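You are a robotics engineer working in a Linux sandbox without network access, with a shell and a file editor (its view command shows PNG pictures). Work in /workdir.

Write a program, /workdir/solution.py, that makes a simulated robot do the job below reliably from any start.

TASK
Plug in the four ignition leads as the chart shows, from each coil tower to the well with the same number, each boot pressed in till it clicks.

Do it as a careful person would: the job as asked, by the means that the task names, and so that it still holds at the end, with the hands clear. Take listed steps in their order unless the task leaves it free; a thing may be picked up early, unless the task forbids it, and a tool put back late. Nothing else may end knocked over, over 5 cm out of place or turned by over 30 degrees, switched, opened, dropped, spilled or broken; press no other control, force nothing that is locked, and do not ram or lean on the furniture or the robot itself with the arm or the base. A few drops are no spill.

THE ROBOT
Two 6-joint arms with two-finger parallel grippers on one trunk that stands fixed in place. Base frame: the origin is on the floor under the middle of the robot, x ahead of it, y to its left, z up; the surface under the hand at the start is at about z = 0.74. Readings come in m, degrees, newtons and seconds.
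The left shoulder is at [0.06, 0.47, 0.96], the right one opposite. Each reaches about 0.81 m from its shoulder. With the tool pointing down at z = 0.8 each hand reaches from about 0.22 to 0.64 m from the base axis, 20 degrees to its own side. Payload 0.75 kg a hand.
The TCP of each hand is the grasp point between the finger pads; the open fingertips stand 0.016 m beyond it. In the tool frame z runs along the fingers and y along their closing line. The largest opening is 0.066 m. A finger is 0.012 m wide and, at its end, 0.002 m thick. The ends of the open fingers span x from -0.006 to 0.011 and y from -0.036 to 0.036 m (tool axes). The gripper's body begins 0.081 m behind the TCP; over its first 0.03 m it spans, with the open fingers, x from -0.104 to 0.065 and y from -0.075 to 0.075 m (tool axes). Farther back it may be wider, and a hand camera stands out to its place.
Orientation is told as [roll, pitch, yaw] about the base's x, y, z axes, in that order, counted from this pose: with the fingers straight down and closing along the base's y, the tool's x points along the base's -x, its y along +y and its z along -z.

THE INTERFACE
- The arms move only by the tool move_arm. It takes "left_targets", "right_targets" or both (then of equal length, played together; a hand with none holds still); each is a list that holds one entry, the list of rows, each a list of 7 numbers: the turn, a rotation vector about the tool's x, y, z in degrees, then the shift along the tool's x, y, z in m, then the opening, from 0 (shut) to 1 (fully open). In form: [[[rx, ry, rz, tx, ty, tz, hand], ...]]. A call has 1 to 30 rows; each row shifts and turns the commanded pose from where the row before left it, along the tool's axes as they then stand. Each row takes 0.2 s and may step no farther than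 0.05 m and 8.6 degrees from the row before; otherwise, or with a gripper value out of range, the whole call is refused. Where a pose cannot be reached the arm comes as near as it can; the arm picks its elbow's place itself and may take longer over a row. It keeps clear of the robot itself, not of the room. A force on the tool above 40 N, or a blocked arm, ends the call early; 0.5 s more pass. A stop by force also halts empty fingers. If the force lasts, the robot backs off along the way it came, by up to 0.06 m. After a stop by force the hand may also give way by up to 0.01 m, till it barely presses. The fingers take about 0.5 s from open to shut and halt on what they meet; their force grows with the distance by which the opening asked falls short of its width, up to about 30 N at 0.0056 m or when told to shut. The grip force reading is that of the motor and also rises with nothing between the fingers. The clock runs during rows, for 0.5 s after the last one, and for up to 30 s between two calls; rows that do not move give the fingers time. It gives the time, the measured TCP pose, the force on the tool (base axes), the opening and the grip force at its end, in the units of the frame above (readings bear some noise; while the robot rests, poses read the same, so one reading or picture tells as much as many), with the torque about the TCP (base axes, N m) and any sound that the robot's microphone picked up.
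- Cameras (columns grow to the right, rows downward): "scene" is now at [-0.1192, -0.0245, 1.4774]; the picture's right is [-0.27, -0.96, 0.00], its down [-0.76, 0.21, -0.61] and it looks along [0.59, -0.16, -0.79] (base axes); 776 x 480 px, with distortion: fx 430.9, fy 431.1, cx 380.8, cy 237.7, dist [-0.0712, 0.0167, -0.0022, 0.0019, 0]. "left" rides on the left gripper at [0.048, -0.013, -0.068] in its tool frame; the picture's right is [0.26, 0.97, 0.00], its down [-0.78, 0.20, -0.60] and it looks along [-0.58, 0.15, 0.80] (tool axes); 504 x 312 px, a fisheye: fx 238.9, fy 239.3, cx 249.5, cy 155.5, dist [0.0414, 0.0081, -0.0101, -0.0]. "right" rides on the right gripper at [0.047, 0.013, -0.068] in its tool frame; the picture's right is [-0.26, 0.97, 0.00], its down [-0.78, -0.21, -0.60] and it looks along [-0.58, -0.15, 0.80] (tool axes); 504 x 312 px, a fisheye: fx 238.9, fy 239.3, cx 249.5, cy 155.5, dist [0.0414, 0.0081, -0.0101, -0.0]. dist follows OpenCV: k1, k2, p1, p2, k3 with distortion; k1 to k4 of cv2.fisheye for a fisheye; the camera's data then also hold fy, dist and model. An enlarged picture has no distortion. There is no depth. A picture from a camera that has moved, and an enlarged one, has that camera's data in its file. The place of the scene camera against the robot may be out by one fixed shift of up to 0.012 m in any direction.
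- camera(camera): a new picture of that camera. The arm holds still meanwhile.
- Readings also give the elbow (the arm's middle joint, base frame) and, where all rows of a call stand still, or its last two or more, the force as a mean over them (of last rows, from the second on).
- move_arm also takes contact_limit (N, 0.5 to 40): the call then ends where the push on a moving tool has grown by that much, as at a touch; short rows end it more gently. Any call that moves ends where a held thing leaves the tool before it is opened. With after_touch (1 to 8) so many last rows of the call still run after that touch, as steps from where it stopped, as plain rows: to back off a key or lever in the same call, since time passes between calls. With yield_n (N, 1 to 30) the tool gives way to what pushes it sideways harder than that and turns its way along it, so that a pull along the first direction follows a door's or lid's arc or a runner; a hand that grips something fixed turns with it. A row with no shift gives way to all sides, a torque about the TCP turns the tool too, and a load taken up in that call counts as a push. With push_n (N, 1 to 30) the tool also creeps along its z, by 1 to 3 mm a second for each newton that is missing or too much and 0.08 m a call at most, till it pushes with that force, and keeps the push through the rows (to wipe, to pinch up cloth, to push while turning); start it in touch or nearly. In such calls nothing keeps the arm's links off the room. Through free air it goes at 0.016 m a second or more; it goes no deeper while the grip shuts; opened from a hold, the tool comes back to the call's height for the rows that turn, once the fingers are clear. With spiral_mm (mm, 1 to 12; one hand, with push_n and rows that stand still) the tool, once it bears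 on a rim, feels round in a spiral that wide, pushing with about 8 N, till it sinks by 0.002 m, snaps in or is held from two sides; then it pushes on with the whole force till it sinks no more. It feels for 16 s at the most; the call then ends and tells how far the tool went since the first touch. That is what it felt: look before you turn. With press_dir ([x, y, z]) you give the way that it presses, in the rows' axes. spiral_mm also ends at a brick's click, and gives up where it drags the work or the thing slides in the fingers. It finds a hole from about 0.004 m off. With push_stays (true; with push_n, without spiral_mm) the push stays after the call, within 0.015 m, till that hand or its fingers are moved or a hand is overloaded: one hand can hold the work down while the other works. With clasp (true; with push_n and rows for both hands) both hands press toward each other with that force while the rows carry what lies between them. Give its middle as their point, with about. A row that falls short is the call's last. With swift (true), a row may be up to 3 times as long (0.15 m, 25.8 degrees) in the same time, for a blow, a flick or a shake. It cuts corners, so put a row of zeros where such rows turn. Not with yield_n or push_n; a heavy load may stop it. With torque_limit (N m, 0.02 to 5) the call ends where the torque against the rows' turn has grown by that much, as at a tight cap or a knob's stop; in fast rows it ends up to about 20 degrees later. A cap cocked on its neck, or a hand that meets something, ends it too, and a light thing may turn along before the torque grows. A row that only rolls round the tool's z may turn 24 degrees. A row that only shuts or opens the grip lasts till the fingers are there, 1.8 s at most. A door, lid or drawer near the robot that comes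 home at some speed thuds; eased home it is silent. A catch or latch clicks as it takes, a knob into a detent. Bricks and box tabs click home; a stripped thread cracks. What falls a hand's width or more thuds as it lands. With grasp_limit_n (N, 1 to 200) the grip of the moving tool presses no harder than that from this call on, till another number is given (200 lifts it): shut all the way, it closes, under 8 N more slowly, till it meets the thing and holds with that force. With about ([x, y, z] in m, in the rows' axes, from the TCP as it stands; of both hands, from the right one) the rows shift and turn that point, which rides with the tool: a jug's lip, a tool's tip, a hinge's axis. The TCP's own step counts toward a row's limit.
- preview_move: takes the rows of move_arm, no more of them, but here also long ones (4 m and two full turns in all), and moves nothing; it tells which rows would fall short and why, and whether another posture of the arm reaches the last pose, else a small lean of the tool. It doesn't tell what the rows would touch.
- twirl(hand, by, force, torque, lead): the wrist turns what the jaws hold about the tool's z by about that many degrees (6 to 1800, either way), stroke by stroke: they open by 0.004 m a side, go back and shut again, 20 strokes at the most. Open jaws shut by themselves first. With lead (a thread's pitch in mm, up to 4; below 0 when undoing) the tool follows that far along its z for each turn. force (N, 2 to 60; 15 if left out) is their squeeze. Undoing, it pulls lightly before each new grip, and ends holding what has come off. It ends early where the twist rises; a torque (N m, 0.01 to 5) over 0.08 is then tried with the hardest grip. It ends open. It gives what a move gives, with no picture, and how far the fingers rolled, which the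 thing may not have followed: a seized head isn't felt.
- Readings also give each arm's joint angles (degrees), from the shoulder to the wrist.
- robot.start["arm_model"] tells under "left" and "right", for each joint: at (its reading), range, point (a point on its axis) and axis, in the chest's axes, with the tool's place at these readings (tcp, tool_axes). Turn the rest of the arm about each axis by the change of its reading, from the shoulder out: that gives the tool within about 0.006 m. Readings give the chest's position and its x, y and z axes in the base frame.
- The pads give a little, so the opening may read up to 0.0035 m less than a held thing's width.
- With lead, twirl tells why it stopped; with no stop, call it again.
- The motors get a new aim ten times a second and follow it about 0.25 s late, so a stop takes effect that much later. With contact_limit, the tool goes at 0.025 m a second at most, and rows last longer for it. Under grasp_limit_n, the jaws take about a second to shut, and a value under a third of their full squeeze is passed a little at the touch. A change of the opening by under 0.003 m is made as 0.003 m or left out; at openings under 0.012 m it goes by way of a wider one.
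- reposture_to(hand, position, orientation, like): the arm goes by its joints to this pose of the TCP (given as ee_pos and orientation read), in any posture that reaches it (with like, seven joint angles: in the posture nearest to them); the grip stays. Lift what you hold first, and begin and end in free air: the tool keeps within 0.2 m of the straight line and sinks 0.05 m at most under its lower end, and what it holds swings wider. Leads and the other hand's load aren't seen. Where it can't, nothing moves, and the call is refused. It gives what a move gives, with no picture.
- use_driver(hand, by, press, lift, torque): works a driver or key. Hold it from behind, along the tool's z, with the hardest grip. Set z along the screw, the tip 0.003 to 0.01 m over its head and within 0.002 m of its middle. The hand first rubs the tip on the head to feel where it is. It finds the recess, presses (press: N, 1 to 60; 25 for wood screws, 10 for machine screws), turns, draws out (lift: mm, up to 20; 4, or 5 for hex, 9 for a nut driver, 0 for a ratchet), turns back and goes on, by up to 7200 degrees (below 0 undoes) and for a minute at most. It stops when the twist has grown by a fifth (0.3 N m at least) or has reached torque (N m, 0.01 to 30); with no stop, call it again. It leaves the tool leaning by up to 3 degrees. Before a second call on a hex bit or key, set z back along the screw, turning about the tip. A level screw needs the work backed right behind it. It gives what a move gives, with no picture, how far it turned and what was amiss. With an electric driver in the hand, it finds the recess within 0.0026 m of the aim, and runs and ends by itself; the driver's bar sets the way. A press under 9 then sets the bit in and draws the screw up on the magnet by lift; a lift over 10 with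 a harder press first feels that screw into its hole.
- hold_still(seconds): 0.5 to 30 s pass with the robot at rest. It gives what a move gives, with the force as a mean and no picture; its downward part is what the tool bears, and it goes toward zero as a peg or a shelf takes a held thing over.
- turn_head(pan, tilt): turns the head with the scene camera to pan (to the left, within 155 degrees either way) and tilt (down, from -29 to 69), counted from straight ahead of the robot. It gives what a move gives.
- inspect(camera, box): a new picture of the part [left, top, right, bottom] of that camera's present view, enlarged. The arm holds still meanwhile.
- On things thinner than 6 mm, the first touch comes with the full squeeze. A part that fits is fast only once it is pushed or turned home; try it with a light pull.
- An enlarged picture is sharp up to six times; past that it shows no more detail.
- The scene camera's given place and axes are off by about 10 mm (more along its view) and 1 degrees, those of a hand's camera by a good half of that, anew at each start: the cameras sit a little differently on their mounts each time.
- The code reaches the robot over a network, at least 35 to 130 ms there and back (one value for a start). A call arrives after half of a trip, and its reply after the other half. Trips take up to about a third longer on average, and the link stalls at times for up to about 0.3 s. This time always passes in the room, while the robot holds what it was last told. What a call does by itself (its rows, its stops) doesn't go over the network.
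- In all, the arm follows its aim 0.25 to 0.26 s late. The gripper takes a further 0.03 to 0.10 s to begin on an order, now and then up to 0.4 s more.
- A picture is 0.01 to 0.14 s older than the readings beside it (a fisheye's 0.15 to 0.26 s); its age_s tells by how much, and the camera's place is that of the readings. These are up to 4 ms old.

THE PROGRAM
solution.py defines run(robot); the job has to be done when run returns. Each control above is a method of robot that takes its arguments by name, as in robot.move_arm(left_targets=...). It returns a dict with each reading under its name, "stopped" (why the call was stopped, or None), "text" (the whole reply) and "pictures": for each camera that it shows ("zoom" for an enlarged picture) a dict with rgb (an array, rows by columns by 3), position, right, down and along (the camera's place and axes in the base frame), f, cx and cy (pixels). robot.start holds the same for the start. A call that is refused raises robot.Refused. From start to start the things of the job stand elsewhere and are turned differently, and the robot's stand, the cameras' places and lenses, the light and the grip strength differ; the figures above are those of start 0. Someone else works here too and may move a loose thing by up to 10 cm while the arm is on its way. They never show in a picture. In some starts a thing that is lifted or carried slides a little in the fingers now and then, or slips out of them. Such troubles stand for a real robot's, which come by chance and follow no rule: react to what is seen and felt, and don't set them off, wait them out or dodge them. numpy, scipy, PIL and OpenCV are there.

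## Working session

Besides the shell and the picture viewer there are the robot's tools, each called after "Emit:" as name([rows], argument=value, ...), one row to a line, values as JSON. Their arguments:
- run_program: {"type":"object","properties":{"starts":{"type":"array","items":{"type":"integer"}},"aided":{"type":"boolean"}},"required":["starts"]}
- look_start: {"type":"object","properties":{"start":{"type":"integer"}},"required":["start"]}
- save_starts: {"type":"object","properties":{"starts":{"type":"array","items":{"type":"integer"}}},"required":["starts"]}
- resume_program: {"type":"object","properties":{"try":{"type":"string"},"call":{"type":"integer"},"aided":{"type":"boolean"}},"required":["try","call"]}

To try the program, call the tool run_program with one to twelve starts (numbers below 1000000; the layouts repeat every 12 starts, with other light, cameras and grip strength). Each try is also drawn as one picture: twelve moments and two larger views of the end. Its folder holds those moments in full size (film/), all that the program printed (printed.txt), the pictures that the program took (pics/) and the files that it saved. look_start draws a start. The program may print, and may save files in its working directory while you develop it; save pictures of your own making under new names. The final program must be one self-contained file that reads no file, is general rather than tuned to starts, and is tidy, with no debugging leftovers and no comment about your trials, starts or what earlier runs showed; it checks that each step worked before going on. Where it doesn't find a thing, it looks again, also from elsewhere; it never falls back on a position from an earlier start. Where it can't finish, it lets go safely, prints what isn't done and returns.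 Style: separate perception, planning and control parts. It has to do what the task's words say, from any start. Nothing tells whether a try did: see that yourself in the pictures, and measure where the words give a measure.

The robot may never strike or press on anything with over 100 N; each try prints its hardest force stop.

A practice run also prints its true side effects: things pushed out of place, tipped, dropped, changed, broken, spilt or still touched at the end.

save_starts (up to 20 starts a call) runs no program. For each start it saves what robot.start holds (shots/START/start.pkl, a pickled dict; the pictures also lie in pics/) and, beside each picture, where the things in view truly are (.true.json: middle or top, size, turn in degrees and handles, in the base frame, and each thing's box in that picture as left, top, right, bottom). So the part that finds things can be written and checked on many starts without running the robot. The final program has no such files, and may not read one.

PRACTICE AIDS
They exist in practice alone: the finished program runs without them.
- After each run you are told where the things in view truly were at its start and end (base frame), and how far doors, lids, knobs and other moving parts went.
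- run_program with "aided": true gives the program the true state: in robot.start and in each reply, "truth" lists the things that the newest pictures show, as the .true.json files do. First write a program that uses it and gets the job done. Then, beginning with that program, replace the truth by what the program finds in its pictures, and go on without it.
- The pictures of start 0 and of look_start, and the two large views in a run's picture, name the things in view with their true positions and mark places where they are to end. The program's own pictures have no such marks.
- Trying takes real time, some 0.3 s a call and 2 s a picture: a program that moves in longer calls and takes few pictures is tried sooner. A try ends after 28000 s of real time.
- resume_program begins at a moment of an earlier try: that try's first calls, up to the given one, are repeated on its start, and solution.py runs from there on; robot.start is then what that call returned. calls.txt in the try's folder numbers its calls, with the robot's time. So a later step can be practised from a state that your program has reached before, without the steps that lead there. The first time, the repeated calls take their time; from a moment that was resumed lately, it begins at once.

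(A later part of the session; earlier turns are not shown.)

```bash
cd /workdir; cat src/p0_geometry.py src/p6_control.py src/p4_plan.py
```

```text
"""Plugs four ignition leads from the coil towers into the wells with the same number.

For each lead one hand picks the grey boot off the table and holds it up, and the other hand
takes the hanging black boot. Each boot is then measured in the fingers and against the engine
with the hand's camera, set over its socket and pressed in until the snap is heard.
"""
import contextlib
import itertools
from collections import namedtuple

import cv2
import numpy as np
from scipy.spatial.transform import Rotation

# ======================================================================================
# Geometry
# ======================================================================================

TABLE = 0.74
EX, EY, UP = np.eye(3)


def norm(v):
    return np.linalg.norm(v, axis=-1)


def unit(v):
    v = np.asarray(v, float)
    return v / (norm(v)[..., None] + 1e-12)


def flat(v):
    return np.asarray(v, float) * [1, 1, 0]


def wrap(degrees):
    return (degrees + 180) % 360 - 180


def angle(a, b):
    return np.degrees(np.arccos(np.clip(unit(a) @ unit(b), -1, 1)))


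def turn(vector):
    """Rotation matrix of a rotation vector in degrees."""
    return cv2.Rodrigues(np.radians(np.asarray(vector, float)))[0]


def turn_of(R):
    """Rotation vector, in degrees, of a rotation matrix."""
    return Rotation.from_matrix(R).as_rotvec(degrees=True)


def frame(z, x):
    """Rotation whose third axis is z and whose first axis is as near to x as can be."""
    z = unit(z)
    y = unit(np.cross(z, x))
    return np.column_stack([np.cross(y, z), y, z])


def pose(R=np.eye(3), p=(0, 0, 0)):
    T = np.eye(4)
    T[:3, :3], T[:3, 3] = R, p
    return T


def inverse(T):
    return pose(T[:3, :3].T, -T[:3, :3].T @ T[:3, 3])


def apply(T, points):
    return np.asarray(points, float) @ T[:3, :3].T + T[:3, 3]


def shifted(T, shift):
    return pose(T[:3, :3], T[:3, 3] + shift)


def nudge(x, about=(0, 0, 0)):
    """Small motion: a turn x[:3] (degrees) about a point, then a shift x[3:6]."""
    R = turn(x[:3])
    return pose(R, about - R @ about + x[3:6])


# ======================================================================================
# Control: the robot and its arms
# ======================================================================================

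class Setback(Exception):
    """A step did not work out."""


class Link:
    """Passes calls to the robot; keeps its latest readings and counts the clicks that it hears."""

    def __init__(self, robot):
        self.robot, self.readings, self.clicks = robot, dict(robot.start), 0
        self.arms = {side: Arm(self, side) for side in (1, -1)}

    def call(self, name, **arguments):
        try:
            reply = getattr(self.robot, name)(**arguments)
        except self.robot.Refused as refusal:
            raise Setback(f"{name} was refused: {refusal}") from None
        self.readings.update(reply)
        self.clicks += any(sound in str(reply.get("heard")) for sound in ("snap", "click"))
        return reply

    def wait(self, seconds):
        self.call("hold_still", seconds=seconds)

    def picture(self, camera, box=None):
        if box is None:
            return View(self.call("camera", camera=camera)["pictures"][camera])
        return View(self.call("inspect", camera=camera, box=[int(b) for b in box])["pictures"]["zoom"])

    def play(self, rows, **limits):
        """Plays each arm's rows together; tells whether they ran to their end."""
        for first in range(0, len(next(iter(rows.values()))), 30):
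            targets = {arm.name + "_targets": [part[first:first + 30]] for arm, part in rows.items()}
            if self.call("move_arm", **targets, **limits)["stopped"]:
                return False
        return True

    def follow(self, paths, step, **limits):
        """Moves arms together along paths, functions from 0..1 to poses, starting and ending gently."""
        length = 0
        for path in paths.values():
            poses = [path(s) for s in np.linspace(0, 1, 13)]
            steps = [inverse(A) @ B for A, B in zip(poses, poses[1:])]
            length = max(length, *(12 * max(norm(S[:3, 3]) / step, norm(turn_of(S[:3, :3])) / 7) for S in steps))
        speeds = np.ones(int(length) + 1)
        speeds = np.r_[0.25, 0.5, 0.75, speeds[1:], 0.75, 0.5, 0.25] if length > 2 else speeds
        shares = np.cumsum(speeds) / speeds.sum()
        return self.play({arm: arm.rows([path(s) for s in shares], path(0)) for arm, path in paths.items()}, **limits)

    def travel(self, goals, step=0.035):
        """Takes arms through free air to their goals."""
        for _ in range(3):
            done = self.follow({arm: arm.route(T) for arm, T in goals.items()}, step)
            self.check_grips()
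            short = [arm for arm, T in goals.items() if norm(arm.tool[:3, 3] - T[:3, 3]) > 0.04]
            if not done:
                break
            if not short:
                return
        raise Setback("an arm was held up on its way")

    def check_grips(self):
        for arm in self.arms.values():
            if arm.kind and arm.width < 0.0025:
                kind, arm.kind = arm.kind, None
                raise Setback(f"the {kind.name} boot slipped out of the {arm.name} hand")


class Arm:
    """One arm. Its poses are in the frame of its own readings, which is a little off the true one."""

    FULL_OPENING = 0.066
    STIFFNESS = np.array([4.4, 4.4, 4.6, 0.9, 1.4, 0.6])      # N m per degree of each joint

    def __init__(self, link, side):
        self.link, self.side, self.name = link, side, "left" if side > 0 else "right"
        self.kinematics = Kinematics(side)
        self.opening = self.FULL_OPENING
        self.mount = np.eye(4)          # moves the camera from its given to its measured place
        self.kind = self.hold = None    # the held boot and its pose in the tool's frame
        self.hold_seen = False

    def reading(self, name):
        return self.link.readings[f"{self.name}_{name}"]

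    @property
    def tool(self):
        R = Rotation.from_euler("xyz", self.reading("orientation"), degrees=True).as_matrix()
        return pose(R @ TOOL_DOWN, self.reading("ee_pos"))

    @property
    def joints(self):
        return np.delete(self.reading("joint angles"), 2)

    @property
    def wrench(self):
        return np.r_[self.reading("contact_force"), self.reading("ft_torque")]

    @property
    def push(self):
        """The force with which the hand presses down."""
        return self.wrench[2]

    @property
    def width(self):
        return self.reading("gripper_width")

    @property
    def boot(self):
        return self.tool @ self.hold

    @property
    def holds_well(self):
        """Whether the held boot sits well enough to start on its lead."""
        return bool(self.kind and self.hold_seen and hold_within(self.kind, self.hold, -14 if self.kind is BLACK else -18))

    @property
    def can_plug(self):
        """Whether the held boot can still be plugged in; the pull of the cable may turn the grey one."""
        return bool(self.kind and self.hold_seen and hold_within(self.kind, self.hold, -14 if self.kind is BLACK else -32))

    def picture(self):
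        view = self.link.picture(self.name)
        view.pose = self.tool @ self.mount @ inverse(self.tool) @ view.pose
        return view

    def cover(self, view):
        """A test of which points the fingers and a held boot hide from the camera."""
        to_tool, width, kind, hold = inverse(self.tool), self.width, self.kind, self.hold
        eye = apply(to_tool, view.pose[:3, 3])

        def hidden(points):
            local = apply(to_tool, points)
            covered = behind_fingers(eye, local, width)
            if kind:
                covered |= kind.hides(apply(inverse(hold), eye), apply(inverse(hold), local))
            return covered
        return hidden

    def rows(self, poses, start):
        rows, last = [], start
        for T in poses:
            step, last = inverse(last) @ T, T
            rows.append([*map(float, np.r_[turn_of(step[:3, :3]), step[:3, 3]]), self.opening / self.FULL_OPENING])
        return rows

    def route(self, T):
        start, goal = self.joints, self.kinematics.posture(T, self.joints)
        if goal is None:
            raise Setback(f"a pose is out of the {self.name} arm's reach")
        return lambda share: self.kinematics.route(start, goal, share)

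    def travel(self, T, step=0.035):
        self.link.travel({self: T}, step)

    def glide(self, T, step=0.03, **limits):
        """Goes along a straight line; tells whether nothing stopped it."""
        start = self.tool
        return self.link.follow({self: lambda share: between(start, T, share)}, step, **limits)

    def move_by(self, shift, step=0.03, **limits):
        return self.glide(shifted(self.tool, shift), step, **limits)

    def reach(self, T, step=0.02, tolerance=0.003):
        """Goes straight to a pose and makes up for what the soft joints fall short."""
        for _ in range(3):
            done = self.glide(T, step)
            self.link.check_grips()
            if not done:
                raise Setback(f"the {self.name} arm met something")
            if norm(self.tool[:3, 3] - T[:3, 3]) < tolerance:
                break

    def set_opening(self, opening):
        self.opening = opening
        self.link.play({self: self.rows([self.tool] * 3, self.tool)})

    def release(self, opening):
        self.kind, self.hold_seen = None, False
        self.set_opening(opening)

    def turn_joints(self, change, step=0.012):
        start = self.joints
        self.link.follow({self: lambda share: self.kinematics.forward(start + change * share)}, step)

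    def trim(self, point, goal, tolerance=0.0005):
        """Brings a point of the tool over a goal by the wrist alone, whose joints stick the least."""
        for _ in range(5):
            error = (goal - apply(self.tool, point))[:2]
            if norm(error) < tolerance:
                break
            J = self.kinematics.jacobian(self.joints, point)[:, 3:]
            change = np.linalg.lstsq(np.vstack([J[:2], 0.02 * J[3:]]), np.r_[error, 0, 0, 0], rcond=None)[0]
            self.turn_joints(np.r_[0, 0, 0, change * min(1, 3 / norm(change))])

    def bear_down(self, force, step=0.012):
        """Changes the push to about this force straight down and lets side loads go."""
        wrench = self.wrench
        surplus = np.r_[0.6 * wrench[:2], wrench[2] - force, 0.3 * wrench[3:]]
        self.turn_joints(np.degrees(self.kinematics.jacobian(self.joints).T @ surplus) / self.STIFFNESS, step)

    def ease_off(self):
        for share in (0.4, 0.3, 0):
            self.bear_down(self.push * share)


# ======================================================================================
# Planning
# ======================================================================================

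SLANT = {GREY: 35, BLACK: 30}               # degrees by which the fingers lean toward a held boot's tip
HANG = {BLACK: (-0.01, 0.092, -0.161),      # where a free boot hangs from the hand that holds the other one:
        GREY: (0.035, 0.07, -0.095)}        # ahead, toward the robot's middle and up
PINCH = np.array([0.004, 0, 0.007])         # where a boot's axis crosses the pads, in the tool's frame
TOOL_DOWN = np.diag([-1.0, 1, -1])
HAND_POINTS = np.array([(x, s * y, z) for s in (1, 0, -1) for x, y, z in (
    (0, 0.022, 0.016), (0, 0.04, -0.03), (0, 0.075, -0.081), (0.065, 0.03, -0.07), (-0.104, 0.03, -0.081))])


class Kinematics:
    """One arm's chain: base yaw, shoulder, elbow and a three-joint wrist. side is 1 left, -1 right."""

    UPPER, FORE, HAND, CRANK = 0.3059, 0.30, 0.1997, 11.31
    LIMITS = np.array([(-175, 175), (-104, 70), (2, 178), (-175, 175), (-105, 126), (-175, 175)])
    TO_TOOL = np.array([[0, 0, 1], [0, 1, 0], [-1, 0, 0]])

    def __init__(self, side):
        self.side, self.shoulder = side, np.array([0.06, 0.47 * side, 0.96])

    def forward(self, q):
        base = turn(UP * -self.side * q[0])
        fore = base @ turn(EY * (q[1] + q[2] - 90))
        wrist = self.shoulder + base @ turn(EY * (q[1] + self.CRANK)) @ UP * self.UPPER + fore[:, 0] * self.FORE
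        R = fore @ turn(EX * -self.side * q[3]) @ turn(EY * q[4]) @ turn(EX * -self.side * q[5]) @ self.TO_TOOL
        return pose(R, wrist + R[:, 2] * self.HAND)

    def jacobian(self, q, point=(0, 0, 0)):
        """Shift of a point of the tool and the tool's turn in radians, per degree of each joint."""
        T = self.forward(q)
        moved = [self.forward(q + 0.01 * e) for e in np.eye(6)]
        return np.array([np.r_[apply(M, point) - apply(T, point), np.radians(turn_of(M[:3, :3] @ T[:3, :3].T))]
                         for M in moved]).T / 0.01

    def solutions(self, T):
        wrist = T[:3, 3] - self.HAND * T[:3, 2] - self.shoulder
        span = norm(wrist)
        if span >= self.UPPER + self.FORE:
            return []
        heading, rise = np.degrees([np.arctan2(wrist[1], wrist[0]), np.arcsin(wrist[2] / span)])
        upper, fore = (np.degrees(np.arccos(np.clip((a * a + span * span - b * b) / (2 * a * span), -1, 1)))
                       for a, b in ((self.UPPER, self.FORE), (self.FORE, self.UPPER)))
        lift, pitch = 90 - rise - upper - self.CRANK, fore - rise
        M = (turn(UP * heading) @ turn(EY * pitch)).T @ T[:3, :3] @ self.TO_TOOL.T
        roll, bend, twist = np.degrees([np.arctan2(M[1, 0], -M[2, 0]), np.arccos(np.clip(M[0, 0], -1, 1)),
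                                        np.arctan2(M[0, 1], M[0, 2])])
        return [np.array([-self.side * heading, lift, pitch + 90 - lift, wrap(flip - self.side * roll),
                          -bend if flip else bend, wrap(flip - self.side * twist)]) for flip in (0, 180)]

    def margin(self, q):
        """Degrees to the nearest joint limit; the wrist's rolls need more room than the rest."""
        return (np.minimum(q - self.LIMITS[:, 0], self.LIMITS[:, 1] - q) * [1, 1, 1, 0.3, 1, 0.3]).min()

    def posture(self, T, near):
        """The joint angles for a pose, preferring those near others and away from the limits."""
        fitting = [q for q in self.solutions(T) if self.margin(q) > 0]
        return min(fitting, default=None,
                   key=lambda q: np.abs(q - near).sum() + 8 * np.maximum(np.abs(q[[3, 5]]) - 130, 0).sum())

    def route(self, start, goal, share):
        """A pose between two postures: the tool goes straight while the wrist's joints turn evenly."""
        q = start + (goal - start) * share
        bend = (start[4] + goal[4]) / 2
        least = max(abs(bend) * np.cos(np.radians(goal[3] - start[3]) / 2), min(abs(bend), 22))
        q[4] -= (bend - np.sign(bend) * least) * np.sin(np.pi * share)
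        place = between(self.forward(start), self.forward(goal), share)[:3, 3]
        for _ in range(4):
            J = self.jacobian(q)[:3, :3]
            q[:3] += np.linalg.solve(J.T @ J + 1e-7 * np.eye(3), J.T @ (place - self.forward(q)[:3, 3]))
        return self.forward(q)

    def room(self, T):
        """Degrees of room that the joints have at a pose; below 0 if it is out of reach."""
        return max((self.margin(q) for q in self.solutions(T)), default=-30)

    def bend(self, T):
        """How far the wrist is from stretched, where it moves badly."""
        return max((q[4] for q in self.solutions(T)), default=0)


def nominal_hold(kind, slant=0, along=0, across=0):
    """A boot's pose in the tool's frame when it is held as intended, or with these errors."""
    axis = -turn(EY * -(SLANT[kind] + slant)) @ EX
    return pose(frame(axis, np.cross(EY, axis)), PINCH - axis * (kind.grip + along) + np.cross(EY, axis) * across)


def hold_errors(kind, hold):
    """How a hold differs from the intended one: in slant, along the boot and along the fingers."""
    axis, offset = hold[:3, 2], PINCH - hold[:3, 3]
    return (np.degrees(np.arcsin(-axis[2])) - SLANT[kind], offset @ axis - kind.grip,
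            offset @ unit(np.cross(axis, EY)))


def hold_within(kind, hold, least_slant):
    """Whether a boot sits near enough to the intended hold, the error in slant being at least so much."""
    slant, along, across = hold_errors(kind, hold)
    return least_slant < slant < 20 and -0.009 < along < 0.011 and abs(across) < 0.008


def free_depth(kind, hold):
    """How deep a held boot goes into its socket before the fingertips or the camera meet the engine."""
    fingertip, camera = apply(inverse(hold), [(0.010, 0, 0.016), (0.065, 0, -0.068)])[:, 2]
    return min(fingertip - 0.0015, camera + (0.007 if kind is BLACK else 0.022))


def tool_pose(hold, tip, axis, heading):
    """The tool's pose that puts a held boot's tip and axis there, the fingers pointing along heading."""
    R = frame(axis, heading) @ frame(hold[:3, 2], UP).T
    return pose(R, tip - R @ hold[:3, 3])


def compass(degrees):
    return turn(UP * degrees) @ EX


def hand_clearance(points, at, heading):
    """Room, seen from above, between upright boots at these points and a hand that holds one."""
    offsets = flat(np.reshape(points, (-1, 3)) - at)
    back, aside = -offsets @ heading, np.abs(offsets @ np.cross(UP, heading))
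    stations = np.arange(-0.01, 0.14, 0.005)
    half_width = np.interp(stations, [-0.01, 0.01, 0.035, 0.07], [0.014, 0.022, 0.042, 0.08])
    return np.hypot(back[:, None] - stations, np.maximum(aside[:, None] - half_width, 0)).min(initial=1)


def plan_heading(kinematics, kind, socket, occupied):
    """The way the fingers should point to plug a boot in, with the cost of that choice."""
    options = []
    for degrees in range(10, 95, 5):
        heading = compass(-kinematics.side * degrees)
        seated = tool_pose(nominal_hold(kind), socket - UP * kind.seat, UP, heading)
        cost = (abs(degrees - 68) / 40 + max(9 - kinematics.room(seated), 0) ** 2 / 8
                + max(28 - kinematics.bend(seated), 0) ** 2 / 60
                + max(0.025 - hand_clearance(occupied, socket, heading), 0) ** 2 * 2e4)
        options.append((cost, degrees))
    cost, degrees = min(options)
    return compass(-kinematics.side * degrees), cost


def plan_order(leads, engine):
    """The order of the leads, as (well, tower) pairs, that leaves the hands most room, with their headings."""
    plans = []
    for order in itertools.permutations(leads):
        sockets = [socket for lead in order for socket in lead]
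        places = [apply(engine, socket.place) for socket in sockets]
        headings, costs = zip(*(plan_heading(socket.arm.kinematics, socket.kind, places[i], places[:i])
                                for i, socket in enumerate(sockets)))
        plans.append((sum(costs), order, dict(zip(sockets, headings))))
    return min(plans, key=lambda plan: plan[0])[1:]


def engine_clearance(engine, points):
    local = apply(inverse(engine), points)
    return min(norm(np.maximum(np.maximum(low - local, local - high), 0)).min() for low, high in ENGINE_BOXES)


def plan_pick(kinematics, kind, boot, engine):
    """The least change of slant with which a lying boot can be taken, and the tool's pose for it."""
    for slant in range(0, -50, -5):
        grasp = tool_pose(nominal_hold(kind, slant), boot[:3, 3], boot[:3, 2], -UP)
        if (min(kinematics.room(grasp), kinematics.room(shifted(grasp, UP * 0.08))) > 4
                and engine_clearance(engine, apply(grasp, HAND_POINTS)) > 0.012):
            return slant, grasp
    return None, None


def plan_offer(side, hold, free, engine):
    """The tool's pose that lets a lead's free boot hang before the engine, and where it should hang."""
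    heading = compass(-side * 72)
    lean, axis = turn(np.cross(UP, heading) * 30), unit(UP + 0.2 * heading)
    middle = np.array([engine[0, 3] - 0.17, 0.018 * side, 0.9])
    offer = tool_pose(hold, middle, lean @ UP, lean @ heading)
    return (pose(offer[:3, :3], middle - np.multiply(HANG[free], [1, -side, 1])),
            pose(frame(axis, EX), middle - axis * free.length / 2))


def tipped(T, heading, degrees, about):
    """The tool's pose turned about a point so that it looks down more steeply."""
    return nudge(np.r_[np.cross(UP, heading) * degrees, 0, 0, 0], about) @ T


def plan_stand(kind, boot, heading, back, steeper=0):
    """The tool's pose so far back from taking an upright boot, looking down on it more steeply."""
    grasp = tool_pose(nominal_hold(kind), boot[:3, 3], boot[:3, 2], heading)
    return tipped(shifted(grasp, -unit(grasp[:3, 2] + heading) * back), heading, steeper, apply(grasp, PINCH))


def between(A, B, share):
    """The pose that far along the straight way from A to B."""
    return pose(A[:3, :3] @ turn(turn_of(A[:3, :3].T @ B[:3, :3]) * share), A[:3, 3] + (B[:3, 3] - A[:3, 3]) * share)


def within_reach(kinematics, T, room=8):
    """The pose, drawn toward the shoulder as far as the joints need."""
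    for _ in range(20):
        if kinematics.room(T) > room or norm(T[:3, 3] - kinematics.HAND * T[:3, 2] - kinematics.shoulder) < 0.5:
            break
        T = shifted(T, unit(flat(kinematics.shoulder - T[:3, 3])) * 0.01)
    return T
```

```bash
cd /workdir; cat src/p1_fit.py src/p2_models.py
```

```text
# ======================================================================================
# Perception: cameras and the fitting of outlines to pictures
# ======================================================================================

# How brightness, redness and yellowness change from inside an outline to outside it.
DARK, BRIGHT, BLUE = np.array([[1.7, 0, 0], [-1.7, 0, 0], [1.2, 0, 0.4]])
RED, GOLD, ANY = np.array([[0, -0.6, 0], [0, 0, -0.8], [0, 0, 0]])

Outline = namedtuple("Outline", "point tangent outward contrast")
Fit = namedtuple("Fit", "pose x support cost")


def join(outlines):
    return Outline(*map(np.concatenate, zip(*outlines)))


def select(outline, keep):
    return Outline(*(part[keep] for part in outline))


def piece(point, tangent, outward, contrast):
    point = np.atleast_2d(point)
    return Outline(point, *(np.broadcast_to(v, point.shape) for v in (tangent, outward, contrast)))


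def segment(a, b, outward, contrast, spacing=0.003):
    a, b = np.asarray(a, float), np.asarray(b, float)
    n = max(int(norm(b - a) / spacing), 1)
    return piece(a + np.outer((np.arange(n) + 0.5) / n, b - a), unit(b - a), outward, contrast)


def circle(centre, radius, contrast, n=16):
    a = np.arange(n) * 2 * np.pi / n
    outward = np.column_stack([np.cos(a), np.sin(a), 0 * a])
    return piece(centre + radius * outward, np.cross(UP, outward), outward, contrast)


def rectangle(centre, half, contrast):
    return join([segment(centre + (n - t) * half, centre + (n + t) * half, n, contrast)
                 for n, t in ((EX, EY), (-EX, EY), (EY, EX), (-EY, EX))])


def behind_boxes(eye, points, boxes):
    """Which points are hidden from the eye by boxes given as (low corner, high corner)."""
    ray = points - eye + 1e-9
    hidden = np.zeros(len(points), bool)
    for low, high in boxes:
        a, b = (low - eye) / ray, (high - eye) / ray
        enter, leave = np.minimum(a, b).max(1), np.maximum(a, b).min(1)
        hidden |= (enter < leave) & (enter < 0.99) & (leave > 0)
    return hidden


class View:
    """A picture with the model and the place of its camera."""

    def __init__(self, picture):
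        self.rgb = np.asarray(picture["rgb"])
        self.size = np.array(self.rgb.shape[1::-1])
        self.focal = np.array([picture["f"], picture.get("fy", picture["f"])])
        self.centre = np.array([picture["cx"], picture["cy"]])
        self.fisheye = picture.get("model") == "fisheye"
        self.dist = np.asarray(picture.get("dist", np.zeros(5)), float)
        u, _, vt = np.linalg.svd(np.column_stack([picture[k] for k in ("right", "down", "along")]))
        self.pose = pose(u @ vt, picture["position"])
        self.smooth = cv2.GaussianBlur(self.rgb.astype(np.float32), (0, 0), 0.7)
        self._slopes = {}

    def pixels(self, points):
        """Pixels of points given in the camera's frame."""
        x, y, z = np.moveaxis(np.asarray(points, float), -1, 0)
        if self.fisheye:
            r = np.hypot(x, y) + 1e-12
            t = np.minimum(np.arctan2(r, z), 1.45)
            gain = t * np.polyval([*self.dist[::-1], 1], t * t) / r
            a, b = x * gain, y * gain
        else:
            k1, k2, p1, p2, k3 = self.dist
            a, b = x / np.maximum(z, 1e-3), y / np.maximum(z, 1e-3)
            r2 = np.minimum(a * a + b * b, 4)
            gain = np.polyval([k3, k2, k1, 1], r2)
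            a, b = (a * gain + 2 * p1 * a * b + p2 * (r2 + 2 * a * a),
                    b * gain + 2 * p2 * a * b + p1 * (r2 + 2 * b * b))
        return np.stack([a, b], -1) * self.focal + self.centre

    def project(self, points):
        """Pixels of points given in the base frame."""
        return self.pixels(apply(inverse(self.pose), points))

    def rays(self, pixels):
        """Directions of pixels in the base frame."""
        pixels = np.asarray(pixels, float)
        m = (pixels - self.centre) / self.focal
        for _ in range(8):
            r = norm(m)[..., None] + 1e-9
            ray = np.concatenate([m * np.sin(r) / r, np.cos(r)] if self.fisheye else [m, r * 0 + 1], -1)
            m = m + (pixels - self.pixels(ray)) / self.focal
        return unit(ray) @ self.pose[:3, :3].T

    def at_height(self, pixels, z):
        ray, eye = self.rays(pixels), self.pose[:3, 3]
        return eye + ray * ((z - eye[2]) / ray[..., 2:])

    def shows(self, pixels, margin=3):
        inside = ((pixels > margin) & (pixels < self.size - 1 - margin)).all(-1)
        return inside & (norm((pixels - self.centre) / self.focal) < 1.08) if self.fisheye else inside

    @staticmethod
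    def sample(image, pixels):
        grid = pixels.reshape(len(pixels), -1, 2).astype(np.float32)
        values = cv2.remap(image, grid, None, cv2.INTER_LINEAR)
        return values.reshape(pixels.shape[:-1] + image.shape[2:])

    def slopes(self, blur):
        """Gradients of brightness, redness and yellowness along the columns and the rows."""
        if blur not in self._slopes:
            r, g, b = cv2.split(cv2.GaussianBlur(self.rgb.astype(np.float32), (0, 0), blur))
            light = (r + g + b) / 3
            image = cv2.merge([light, np.log((r + 25) / (g + 25)), np.log((g + 25) / (b + 25))])
            gain = np.full_like(image, (blur + 0.6) / 32)
            gain[..., 0] /= cv2.GaussianBlur(light, (0, 0), 5) + 40
            self._slopes[blur] = [cv2.Scharr(image, -1, *order) * gain for order in ((1, 0), (0, 1))]
        return self._slopes[blur]

    def edge_strength(self, pixels, normal, contrast, blur):
        """Strength, 0 to 1, of the wanted edge of each outline point at several pixels."""
        gx, gy = (self.sample(g, pixels) for g in self.slopes(blur))
        nx, ny = normal[:, :1, None], normal[:, 1:, None]

        def change(slope):
            return np.where(contrast.any(1)[:, None], np.einsum("nkc,nc->nk", slope, contrast),
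                            norm(slope * [1.2, 1, 2]))

        strength = np.maximum(change(gx * nx + gy * ny) - 0.3 * np.abs(change(gy * nx - gx * ny)), 0)
        return strength / (strength + 0.08)


class Fitter:
    """Fits a shape to a view.

    shape(eye) gives the outline that an eye in the shape's own frame sees, and place(x) the
    shape's pose in the base frame. The parameters x are expected near 0, within about spread.
    hidden(points), for points in the base frame, tells which of them something else covers.
    """

    def __init__(self, view, shape, place, spread, hidden=None):
        self.view, self.shape, self.place, self.hidden = view, shape, place, hidden
        self.spread = np.asarray(spread, float)
        self.to_camera = inverse(view.pose)

    def pixels(self, x, points):
        return self.view.pixels(apply(self.to_camera @ self.place(x), points))

    def contour(self, x):
        """The visible outline with its pixels and their outward normals."""
        T = self.place(x)
        outline = self.shape(apply(np.linalg.inv(T), self.view.pose[:3, 3]))
        pixels = self.pixels(x, outline.point)
        along = self.pixels(x, outline.point + 2e-4 * outline.tangent) - pixels
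        out = self.pixels(x, outline.point + 2e-4 * outline.outward) - pixels
        normal = unit(along[:, ::-1] * [1, -1])
        normal *= np.sign((normal * out).sum(1))[:, None]
        keep = self.view.shows(pixels)
        if self.hidden:
            keep &= ~self.hidden(apply(T, outline.point))
        return select(outline, keep), pixels[keep], normal[keep]

    def solve(self, x, points, normal, target, weight, tolerance):
        """Robust least squares that brings the points onto their target lines."""
        for _ in range(3):
            now = self.pixels(x, points)
            error = ((target - now) * normal).sum(1)
            J = np.column_stack([((self.pixels(x + step, points) - now) * normal).sum(1) * 100
                                 for step in np.diag(self.spread) / 100])
            w = weight / (1 + (error / tolerance) ** 2) / max(tolerance, 1) ** 2
            x = x + self.spread * np.linalg.solve(J.T @ (J * w[:, None]) + np.eye(len(x)),
                                                  J.T @ (w * error) - x / self.spread)
        return x

    def matches(self, x, reach):
        """For each outline point, the best edge within reach along its normal."""
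        outline, pixels, normal = self.contour(x)
        if len(pixels) < 8:
            return None
        steps = np.arange(-reach - 0.5, reach + 0.6, 0.5)
        strength = self.view.edge_strength(pixels[:, None] + normal[:, None] * steps[:, None], normal,
                                           outline.contrast, 0.7 if reach < 5 else 1.3)
        before, mid, after = strength[:, :-2], strength[:, 1:-1], strength[:, 2:]
        merit = mid * ((mid >= before) & (mid > after)) * np.exp(-(steps[1:-1] / reach) ** 2)
        best = np.arange(len(pixels)), merit.argmax(1)
        bend = np.minimum(before[best] + after[best] - 2 * mid[best], -1e-6)
        offset = steps[1:-1][best[1]] + np.clip(0.25 * (before[best] - after[best]) / bend, -0.5, 0.5)
        return outline, pixels, normal, offset, mid[best] * (merit[best] > 0)

    def refine(self, x, reaches=(8, 6, 4, 3, 2, 2)):
        for reach in reaches:
            found = self.matches(x, reach)
            if found is None:
                return Fit(self.place(x), x, 0, np.inf)
            outline, pixels, normal, offset, strength = found
            x = self.solve(x, outline.point, normal, pixels + normal * offset[:, None], strength, reach / 3)
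        support = strength * np.exp(-(offset / 1.5) ** 2)
        return Fit(self.place(x), x, support.mean(), ((x / self.spread) ** 2).sum() / 2 - support.sum())

    def slide(self, x, reach):
        """Slides the outline over the picture; gives the two best places as (score, x, shift)."""
        outline, pixels, normal = self.contour(x)
        if len(pixels) < 8:
            return []
        steps = np.arange(-reach, reach + 1, 2.0)
        shifts = np.stack(np.meshgrid(steps, steps), -1).reshape(-1, 2)
        score = self.view.edge_strength(pixels[:, None] + shifts, normal, outline.contrast, 2.0).mean(0)
        first = score.argmax()
        second = (score * (norm(shifts - shifts[first]) > 8)).argmax()
        return [(score[i], x, shifts[i]) for i in (first, second)]

    def search(self, guesses, reach, keep=6):
        """The best fit from some guesses of x, each of which may be off by reach pixels."""
        places = [p for x in guesses for p in self.slide(np.asarray(x, float), reach)]
        fits = [Fit(self.place(0 * self.spread), 0 * self.spread, 0, np.inf)]
        for _, x, shift in sorted(places, key=lambda p: -p[0])[:keep]:
            outline, pixels, normal = self.contour(x)
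            fits.append(self.refine(self.solve(x, outline.point, normal, pixels + shift, 1000, 100)))
        return min(fits, key=lambda fit: fit.cost)


# ======================================================================================
# Perception: the shapes of the engine, the fingers and the boots
# ======================================================================================

# The engine's frame lies on the table under the middle of the wells, x away from the robot.
WELLS = [np.array([0, y, 0.0726]) for y in (0.105, 0.035, -0.035, -0.105)]
TOWERS = [np.array([x, y, 0.0646]) for x in (-0.0663, -0.1103) for y in (0.024, -0.024)]
WELL_LABELS = [np.array([-0.0235, w[1], 0.0668]) for w in WELLS]
TOWER_LABELS = [np.array([t[0], 0.0399 * np.sign(t[1]), 0.0409]) for t in TOWERS]
WELL_LABEL_HALF, TOWER_LABEL_HALF = np.array([[0.005, 0.0074, 0], [0.0074, 0.0058, 0]])
PLATE = np.array([(x, y, 0) for x, y in [(0.047, 0.1648), (-0.0428, 0.1648), (-0.0428, 0.0676), (-0.14, 0.0676),
                                         (-0.14, -0.0676), (-0.0428, -0.0676), (-0.0428, -0.1648), (0.047, -0.1648)]])
ENGINE_BOXES = (
    [(np.array(low), np.array(high)) for low, high in [
        ((-0.031, -0.139, 0), (0.035, 0.139, 0.065)), ((-0.042, -0.146, 0), (0.046, 0.146, 0.009)),
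        ((-0.123, -0.049, 0), (-0.053, 0.049, 0.040)), ((-0.102, -0.057, 0), (-0.074, 0.057, 0.032))]]
    + [(t - [0.009, 0.009, 0.03], t + [0.009, 0.009, -0.001]) for t in TOWERS]
    + [(w - [0.012, 0.012, 0.01], w + [0.012, 0.012, -0.001]) for w in WELLS])


def bare_engine_outline(eye):
    """The plate, the wells, the towers and the labels, less the flat things that are seen edge on."""
    parts, flats = [], []
    for a, b in zip(PLATE, np.roll(PLATE, -1, 0)):
        outward = np.cross(unit(b - a), UP)
        lift = UP * (0 if (eye - a) @ outward > 0 else 0.0046)
        parts.append(segment(a + lift, b + lift, outward, BLUE, 0.004))
    for well, label in zip(WELLS, WELL_LABELS):
        frame_of_label = rectangle(label, WELL_LABEL_HALF, DARK)
        flats += [circle(well, 0.0072, DARK, 20), select(frame_of_label, frame_of_label.outward[:, 0] < 0.5)]
        for rim in (circle(well, 0.0148, ANY, 28), circle(well - UP * 0.0058, 0.0153, ANY, 28)):
            parts.append(select(rim, rim.outward @ unit(flat(eye - well)) > 0.1))
    for tower, label in zip(TOWERS, TOWER_LABELS):
        side, rim = unit(np.cross(UP, eye - tower)), circle(tower, 0.0094, ANY)
        near = rim.outward @ (eye - tower) > 0
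        flats += [circle(tower, 0.004, DARK, 12), select(rim, near), rectangle(label, TOWER_LABEL_HALF, BRIGHT)]
        parts += [select(rim, ~near)] + [
            segment(tower + s * 0.0097 - UP * 0.002, tower + s * 0.0097 - UP * 0.015, s, DARK) for s in (side, -side)]
    flats = join(flats)
    return join(parts + [select(flats, unit(eye - flats.point)[:, 2] > 0.1)])


def engine_outline(eye, seated=()):
    """The engine with the boots that sit in it, given as (kind, place of the tip)."""
    outlines = [bare_engine_outline(eye)]
    for kind, tip in seated:
        boot = kind.outline(eye - tip)
        shown = (boot.point[:, 2] > kind.seat + 0.002) & (boot.point[:, 2] < kind.length - 0.001)
        outlines.append(select(boot._replace(point=boot.point + tip), shown))
    for own, (kind, tip) in enumerate(seated, 1):
        outlines = [part if i == own else select(part, ~kind.hides(eye - tip, part.point - tip))
                    for i, part in enumerate(outlines)]
    outline = join(outlines)
    return select(outline, ~behind_boxes(eye, outline.point, ENGINE_BOXES))


def finger_outline(width):
    """The ends of both fingers as the hand's camera sees them, in the tool's frame."""
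    parts = []
    for s in (1, -1):
        front, outer, back, inner = (np.array([x, s * (width / 2 + y), z]) for x, y, z in (
            (0.010, 0, 0.016), (0.0138, 0.0078, -0.004), (-0.0005, 0, 0.016), (-0.0076, 0, -0.02)))
        parts += [segment(front, outer, s * EY, DARK, 0.0018), segment(front, back, UP, DARK, 0.0013),
                  segment(back, inner, -s * EY, DARK)]
    return join(parts)


def behind_fingers(eye, points, width):
    """Which points the fingers hide from the hand's camera, all in the tool's frame."""
    ray = points - eye
    crossing = eye + ray * ((0.010 - eye[0]) / np.minimum(ray[:, :1], -1e-6))
    beside = np.abs(crossing[:, 1]) - width / 2
    return (beside > -0.002) & (crossing[:, 2] < np.clip(0.019 - 1.1 * beside, -0.025, 0.019))


class BootKind:
    """A boot as a body of revolution; its frame lies in the tip, z toward the cable.

    The profile's rows are the distance from the tip and the radius, in mm, and the contrast of
    the face that ends there. grip is where the fingers take it, seat how deep it goes in, support
    how well a picture has to bear out its outline, and bias how much nearer it looks when held.
    """

    def __init__(self, name, profile, grip, seat, support, bias):
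        self.name, self.grip, self.seat, self.support, self.bias = name, grip, seat, support, bias
        self.along, self.radii = np.array([row[:2] for row in profile]).T / 1000
        self.contrasts = [row[2] for row in profile[1:]]
        self.length, self.radius = self.along[-2], self.radii.max()

    def middle(self, boot):
        return apply(boot, UP * self.length / 2)

    def hides(self, eye, points):
        """Which points the boot and the start of its cable hide from the eye, all in its frame."""
        ray = points - eye
        nearest = eye + ray * np.clip(-flat(ray) @ eye / norm(flat(ray)) ** 2, 0, 1)[:, None]
        return norm(flat(nearest)) < np.interp(nearest[:, 2], self.along, self.radii, left=-1) + 0.001

    def outline(self, eye):
        toward = unit(flat(eye))
        side = np.cross(UP, toward)
        normals = unit(np.column_stack([np.diff(self.along), -np.diff(self.radii)]))
        # Each face is seen from its middle line round to this angle on either side.
        limits = np.arccos(np.clip(
            (self.radii[:-1] * normals[:, 0] - normals[:, 1] * (eye[2] - self.along[:-1]))
            / np.maximum(normals[:, 0] * norm(flat(eye)), 1e-9), -1, 1))

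        def radial(a):
            return np.multiply.outer(np.cos(a), toward) + np.multiply.outer(np.sin(a), side)

        def arc(i, first, last, normal, contrast):
            n = int(abs(last - first) * self.radii[i] / 0.001 + 0.5)
            out = radial(first + (last - first) * (np.arange(n) + 0.5) / max(n, 1))
            return piece(out * self.radii[i] + UP * self.along[i], np.cross(UP, out),
                         out * normal[0] + UP * normal[1], contrast)

        parts = []
        for (i, limit), s in itertools.product(enumerate(limits), (1, -1)):
            if 0 < limit < np.pi:
                out = radial(s * limit)
                a, b = (out * self.radii[k] + UP * self.along[k] for k in (i, i + 1))
                parts.append(segment(a, b, out * normals[i, 0] + UP * normals[i, 1], self.contrasts[i], 0.002))
            if i == 0:
                continue
            (r0, z0), (r1, z1) = normals[i - 1], normals[i]
            if r0 * z1 - z0 * r1 > 0:
                parts.append(arc(i, s * limits[i - 1], s * limit, normals[i - 1] + normals[i], self.contrasts[i]))
            elif self.contrasts[i - 1] is not self.contrasts[i]:
                thin, outward = (i, -1) if r1 > r0 else (i - 1, 1)
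                parts.append(arc(i, 0, s * min(limits[i - 1], limit), (0, outward), self.contrasts[thin]))
        outline = join(parts)
        # Leave out what the boot itself hides and what is seen against the same material.
        steps = np.arange(-0.021, 0.04, 0.002)
        ray = outline.point[:, None] + unit(eye - outline.point)[:, None] * steps[:, None]
        inside = norm(ray[..., :2]) < np.interp(ray[..., 2], self.along, self.radii, left=0, right=0) - 0.0003
        material = np.array(self.contrasts)[np.searchsorted(self.along[1:-1], ray[..., 2])]
        same = (material == outline.contrast[:, None]).all(-1)
        return select(outline, ~(inside & (same | (steps > 0.002))).any(1))


BLACK = BootKind("black", [(0, 0, None), (0, 5.5, DARK), (1.5, 7, DARK), (32, 7, DARK), (32, 9.5, DARK),
                           (33, 10.5, DARK), (56, 10.5, DARK), (60, 8, DARK), (60, 5.7, DARK), (70, 4.5, DARK),
                           (70, 3.5, -RED), (76, 3.5, RED)], grip=0.046, seat=0.032, support=0.55, bias=0.0018)
GREY = BootKind("grey", [(0, 0, None), (0, 2.8, GOLD), (1.2, 4, GOLD), (15, 4, GOLD), (15, 8, ANY),
                         (16, 9, ANY), (38.5, 9, ANY), (43, 6.5, ANY), (43, 5.5, ANY), (53, 4.5, ANY),
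                         (53, 3.5, -RED), (59, 3.5, RED)], grip=0.032, seat=0.015, support=0.36, bias=0)
```

```bash
cd /workdir; cat src/p3_find.py; python3 dev/show.py 030_start101 3 600 recover
```

```text
# ======================================================================================
# Perception: finding things in pictures
# ======================================================================================

def ramp(value, zero, one):
    return np.clip((value - zero) / (one - zero), 0, 1)


def colour_maps(view):
    """How red, black, grey and golden each pixel is, with the pale table taken as white."""
    pixels = view.smooth[::4, ::4].reshape(-1, 3)
    white = np.median(pixels[pixels.min(1) > np.percentile(pixels.min(1), 70)], 0)
    r, g, b = np.moveaxis((view.smooth + 6) / (white + 6), -1, 0)
    red = ramp(r / np.maximum(g, b), 1.6, 2.4) * ramp(r, 0.12, 0.25)
    black = ramp(np.maximum(r, g), 0.45, 0.28) * (1 - red)
    grey = ramp(b / r, 0.8, 1.0) * ramp(g, 0.15, 0.3) * ramp(g, 1.0, 0.85)
    gold = ramp(b / g, 0.75, 0.55) * ramp(g / r, 0.5, 0.65) * ramp(r, 0.2, 0.35)
    maps = dict(red=red, black=black, grey=grey, gold=gold, no_black=1 - black)
    return {name: m.astype(np.float32) for name, m in maps.items()}


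# Patches of a boot and its surroundings: a colour, the distances from the tip and from the axis in mm.
PATCHES = {
    BLACK: [("red", (73, 77, 81), (0,)), ("black", (36, 44, 52), (-7, 0, 7)), ("black", (4, 12, 20, 28), (-3, 3)),
            ("black", (58, 62, 66), (0,)), ("no_black", (6, 14, 22), (-13, 13))],
    GREY: [("red", (56, 60, 64), (0,)), ("grey", (19, 27, 35), (-5, 0, 5)), ("gold", (3, 7, 11), (-2, 0, 2)),
           ("grey", (41, 45, 49), (0,))],
}


def spot_boots(view, kind, locate, axes, count):
    """Rough poses of boots that continue a red cable.

    locate(pixels) gives the points in space at which cable seen at these pixels may lie, and
    axes are the directions from the tip to the cable that are tried.
    """
    maps = colour_maps(view)
    ends = locate(np.argwhere(maps["red"] > 0.7)[:, ::-1].astype(float))
    ends = ends[np.unique(np.round(ends / 0.003), axis=0, return_index=True)[1]][:20000]
    if not len(ends):
        return []
    tips, scores = [], []
    for axis in axes:
        tip = ends - axis * (kind.length + 0.002)
        side = unit(np.cross(axis, tip - view.pose[:3, 3]))
        score = 1
        for colour, along, across in PATCHES[kind]:
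            s, d = np.array(list(itertools.product(along, across))).T[..., None] / 1000
            score = score * view.sample(maps[colour], view.project(tip[:, None] + s * axis + d * side[:, None])).mean(1)
        tips.append(tip)
        scores.append(score)
    tips, scores, found = np.array(tips), np.array(scores), []
    middles = view.project(tips + np.asarray(axes)[:, None] * kind.length / 2)
    while len(found) < count and scores.max() > 0.05:
        i, j = np.unravel_index(scores.argmax(), scores.shape)
        found.append(pose(frame(axes[i], view.pose[:3, 2]), tips[i, j]))
        scores[norm(middles - middles[i, j]) < 0.015 * view.focal[0] / norm(tips[i, j] - view.pose[:3, 3])] = 0
    return found


def fit_boot(view, kind, guess, spread, hidden=None, reach=6, depths=(0,)):
    """Refines a boot's pose; spread is that of its turns about x and y and of its shifts."""
    middle = UP * kind.length / 2
    fitter = Fitter(view, kind.outline, lambda x: guess @ nudge(np.insert(x, 2, 0), middle), spread, hidden)
    sight = unit(middle - apply(inverse(guess), view.pose[:3, 3]))
    return fitter.search([np.r_[0, 0, sight * depth] for depth in depths], reach, 2 * len(depths))


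def lying_boots(view, kind, table, within, hidden=None, spread=0.002):
    """Poses of the boots of a kind that lie on a table of that height, where within(points) holds."""
    def locate(pixels):
        points = view.at_height(pixels, table + kind.radius)
        return points[within(points)]

    boots = []
    for guess in spot_boots(view, kind, locate, [turn(UP * a) @ EX for a in np.arange(0, 360, 7.5)], 8):
        guess = pose(frame(guess[:3, 2], UP), guess[:3, 3])
        fit = fit_boot(view, kind, guess, [8, 3, spread, 0.006, 0.006], hidden)
        if fit.support > kind.support and all(norm(fit.pose[:3, 3] - b[:3, 3]) > 0.012 for b in boots):
            boots.append(fit.pose)
    return boots


def hanging_boot(view, kind, expected, within, hidden):
    """The pose of a boot that hangs within so far of where it is expected, and not much lower; or None."""
    eye, near = view.pose[:3, 3], kind.middle(expected)

    def in_place(fit):
        offset = kind.middle(fit.pose) - near
        return norm(offset) < within + 0.015 and offset[2] > -0.07

    def locate(pixels):
        ranges = norm(near - eye) + np.arange(-within, within + 0.001, 0.012)
        points = (eye + view.rays(pixels) * ranges[ranges > 0.05, None, None]).reshape(-1, 3)
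        return points[norm(points - near) < within + kind.length / 2]

    ahead, side = unit(flat(near - eye)), unit(np.cross(UP, near - eye))
    axes = [turn(ahead * a) @ turn(side * b) @ UP for a in range(-48, 49, 6) for b in (-15, 15)]
    spread = [15, 15, 0.02, 0.02, 0.02]
    fits = [fit_boot(view, kind, guess, spread, hidden) for guess in spot_boots(view, kind, locate, axes, 4)]
    best = min(filter(in_place, fits), key=lambda fit: fit.cost, default=None)
    return best.pose if best and best.support > kind.support * 0.85 else None


def track_boot(view, kind, boot, within, hidden):
    """The pose of a boot near the camera that was last seen within so far of where it is; or None."""
    guess = pose(frame(boot[:3, 2], view.pose[:3, 2]), boot[:3, 3])
    distance = norm(kind.middle(boot) - view.pose[:3, 3])
    fit = fit_boot(view, kind, guess, [5, 4, within, within, within], hidden, int(1.3 * view.focal[0] * within / distance),
                   within * np.array([-1.2, -0.6, 0, 0.6, 1.2]))
    return fit.pose if fit.support > kind.support * 0.7 else None


def held_boot(view, kind, tool, width, expected, sure=False):
    """The fit of a boot between the fingers, which squash it; expected is its pose in the tool."""
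    pinch = UP * kind.grip
    eye = apply(inverse(tool), view.pose[:3, 3])
    squash = min((width + 0.0012) / (2 * kind.radius), 1)

    def rigid(x):
        return expected @ nudge(np.insert(x[:5], 2, 0), pinch)

    def hidden(points):
        local = apply(inverse(tool), points)
        return behind_fingers(eye, local, width) & (local[:, 2] > -0.012) & (np.abs(local[:, 1]) > width / 2 - 0.001)

    fitter = Fitter(view, kind.outline, lambda x: tool @ rigid(x) @ np.diag([1, squash + x[5], 1, 1]),
                    [3, 10, 0.004, 0.0015, 0.008, 0.08], hidden)
    guesses = [np.zeros(6)] if sure else [(0, a, d, 0, s, 0) for a in (-14, 0, 14) for d in (-0.004, 0.004)
                                           for s in (-0.008, 0, 0.008)]
    fit = fitter.search(guesses, int(view.focal[0] / 16))
    return fit._replace(pose=rigid(fit.x))


def tip_offset(view, kind, boot):
    """How far to the picture's right a held boot's tip is seen from where it is expected; or None."""
    right, down = view.pose[:3, :2].T
    cables = cv2.dilate(colour_maps(view)["red"], np.ones((7, 7)))
    boot = pose(frame(boot[:3, 2], right), boot[:3, 3])

    def lower_end(eye):
        outline = kind.outline(eye)
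        return select(outline, outline.point[:, 2] < kind.grip - 0.016)

    fitter = Fitter(view, lower_end, lambda x: shifted(boot, right * x[0] + down * x[1]) @ pose(turn(EY * x[2])),
                    [0.003, 0.001, 1.5], lambda points: view.sample(cables, view.project(points)) > 0.5)
    fit = fitter.search([np.zeros(3)], int(0.007 * view.focal[0] / norm(boot[:3, 3] - view.pose[:3, 3])))
    return fit.x[0] if fit.support > 0.4 else None


def find_engine(view):
    """The engine's pose in a picture of the whole table."""
    fitter = Fitter(view, engine_outline, lambda x: pose(turn(UP * x[2]), [0.54 + x[0], x[1], TABLE]), [0.1, 0.1, 15])
    return fitter.search([(0, y, a) for y in (-0.12, 0, 0.12) for a in np.arange(-18, 19, 6)], 36)


def fit_engine(view, guess, degrees, metres, hidden=None, seated=()):
    """Refines the engine's pose where the camera may be off by about so much."""
    eye, along = apply(inverse(guess), view.pose[:3, 3]), guess[:3, :3].T @ view.pose[:3, 2]
    fitter = Fitter(view, lambda at: engine_outline(at, seated), lambda x: guess @ nudge(x, eye),
                    [degrees] * 3 + [metres] * 3, hidden)
    steps = (-1.3, 0, 1.3) if metres > 0.005 else (0,)
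    reach = 2 * view.focal[0] * np.hypot(np.radians(degrees), metres / norm(eye))
    return fitter.search([np.r_[along * a * degrees, along * d * metres] for a in steps for d in steps],
                         int(np.clip(reach, 10, 56)))


def digit_shape(ink):
    """A digit's ink, centred and scaled by its moments, as a unit vector."""
    m = cv2.moments(ink + 1e-6)
    centre, spread = np.array([m["m10"], m["m01"]]) / m["m00"], np.sqrt(m["mu02"] / m["m00"])
    grid = np.stack(np.meshgrid(np.linspace(-1.6, 1.6, 16), np.linspace(-2, 2, 20)), -1)
    shape = cv2.GaussianBlur(View.sample(ink, centre + spread * grid), (0, 0), 1)
    return unit((shape - shape.mean()).ravel())


def read_numbers(view, engine, labels, half, light_ink):
    """The numbers, 1 to 4, on four labels of the engine; None if they are not clear."""
    digits = [digit_shape(cv2.putText(np.zeros((80, 80), np.uint8), digit, (18, 62), cv2.FONT_HERSHEY_SIMPLEX,
                                      2, 255, 7).astype(np.float32)) for digit in "1234"]
    steps = np.linspace(0.84, -0.84, 32)
    grid = steps[:, None, None] * half[0] * EX + steps[None, :, None] * min(half[1], 0.006) * EY
    likeness = []
    for label in labels:
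        patch = view.sample(view.smooth, view.project(apply(engine, label + grid))).mean(-1) * (1 if light_ink else -1)
        paper, ink = np.percentile(patch, (30, 98))
        likeness.append(digits @ digit_shape(ramp(patch, 0.65 * paper + 0.35 * ink, ink + 1e-3).astype(np.float32)))
    ranked = sorted((np.array(likeness)[range(4), order].sum(), order) for order in itertools.permutations(range(4)))
    return [digit + 1 for digit in ranked[-1][1]] if ranked[-1][0] > ranked[-2][0] + 0.1 else None


def fit_fingers(view, tool, width):
    """The pose of the tool that agrees with where its open fingers are seen."""
    outline, eye = finger_outline(width), apply(inverse(tool), view.pose[:3, 3])
    fitter = Fitter(view, lambda _: outline, lambda x: tool @ nudge(x, eye), [0.3, 0.3, 0.6, 0.007, 0.005, 0.008])
    return fitter.search([np.r_[0, 0, 0, unit(eye) * d] for d in np.arange(-0.021, 0.022, 0.003)], 50, 12)


def scene_correction(view, engine):
    """The turn about the scene camera, and the shift, that stand the seen engine on the table."""
    level = turn(UP * turn_of(engine[:3, :3])[2]) @ engine[:3, :3].T
    turned = nudge(np.r_[turn_of(level), 0, 0, 0], view.pose[:3, 3])
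    way = unit(view.pose[:3, 2] - UP)
    return shifted(turned, way * (TABLE - (turned @ engine)[2, 3]) / way[2])
```

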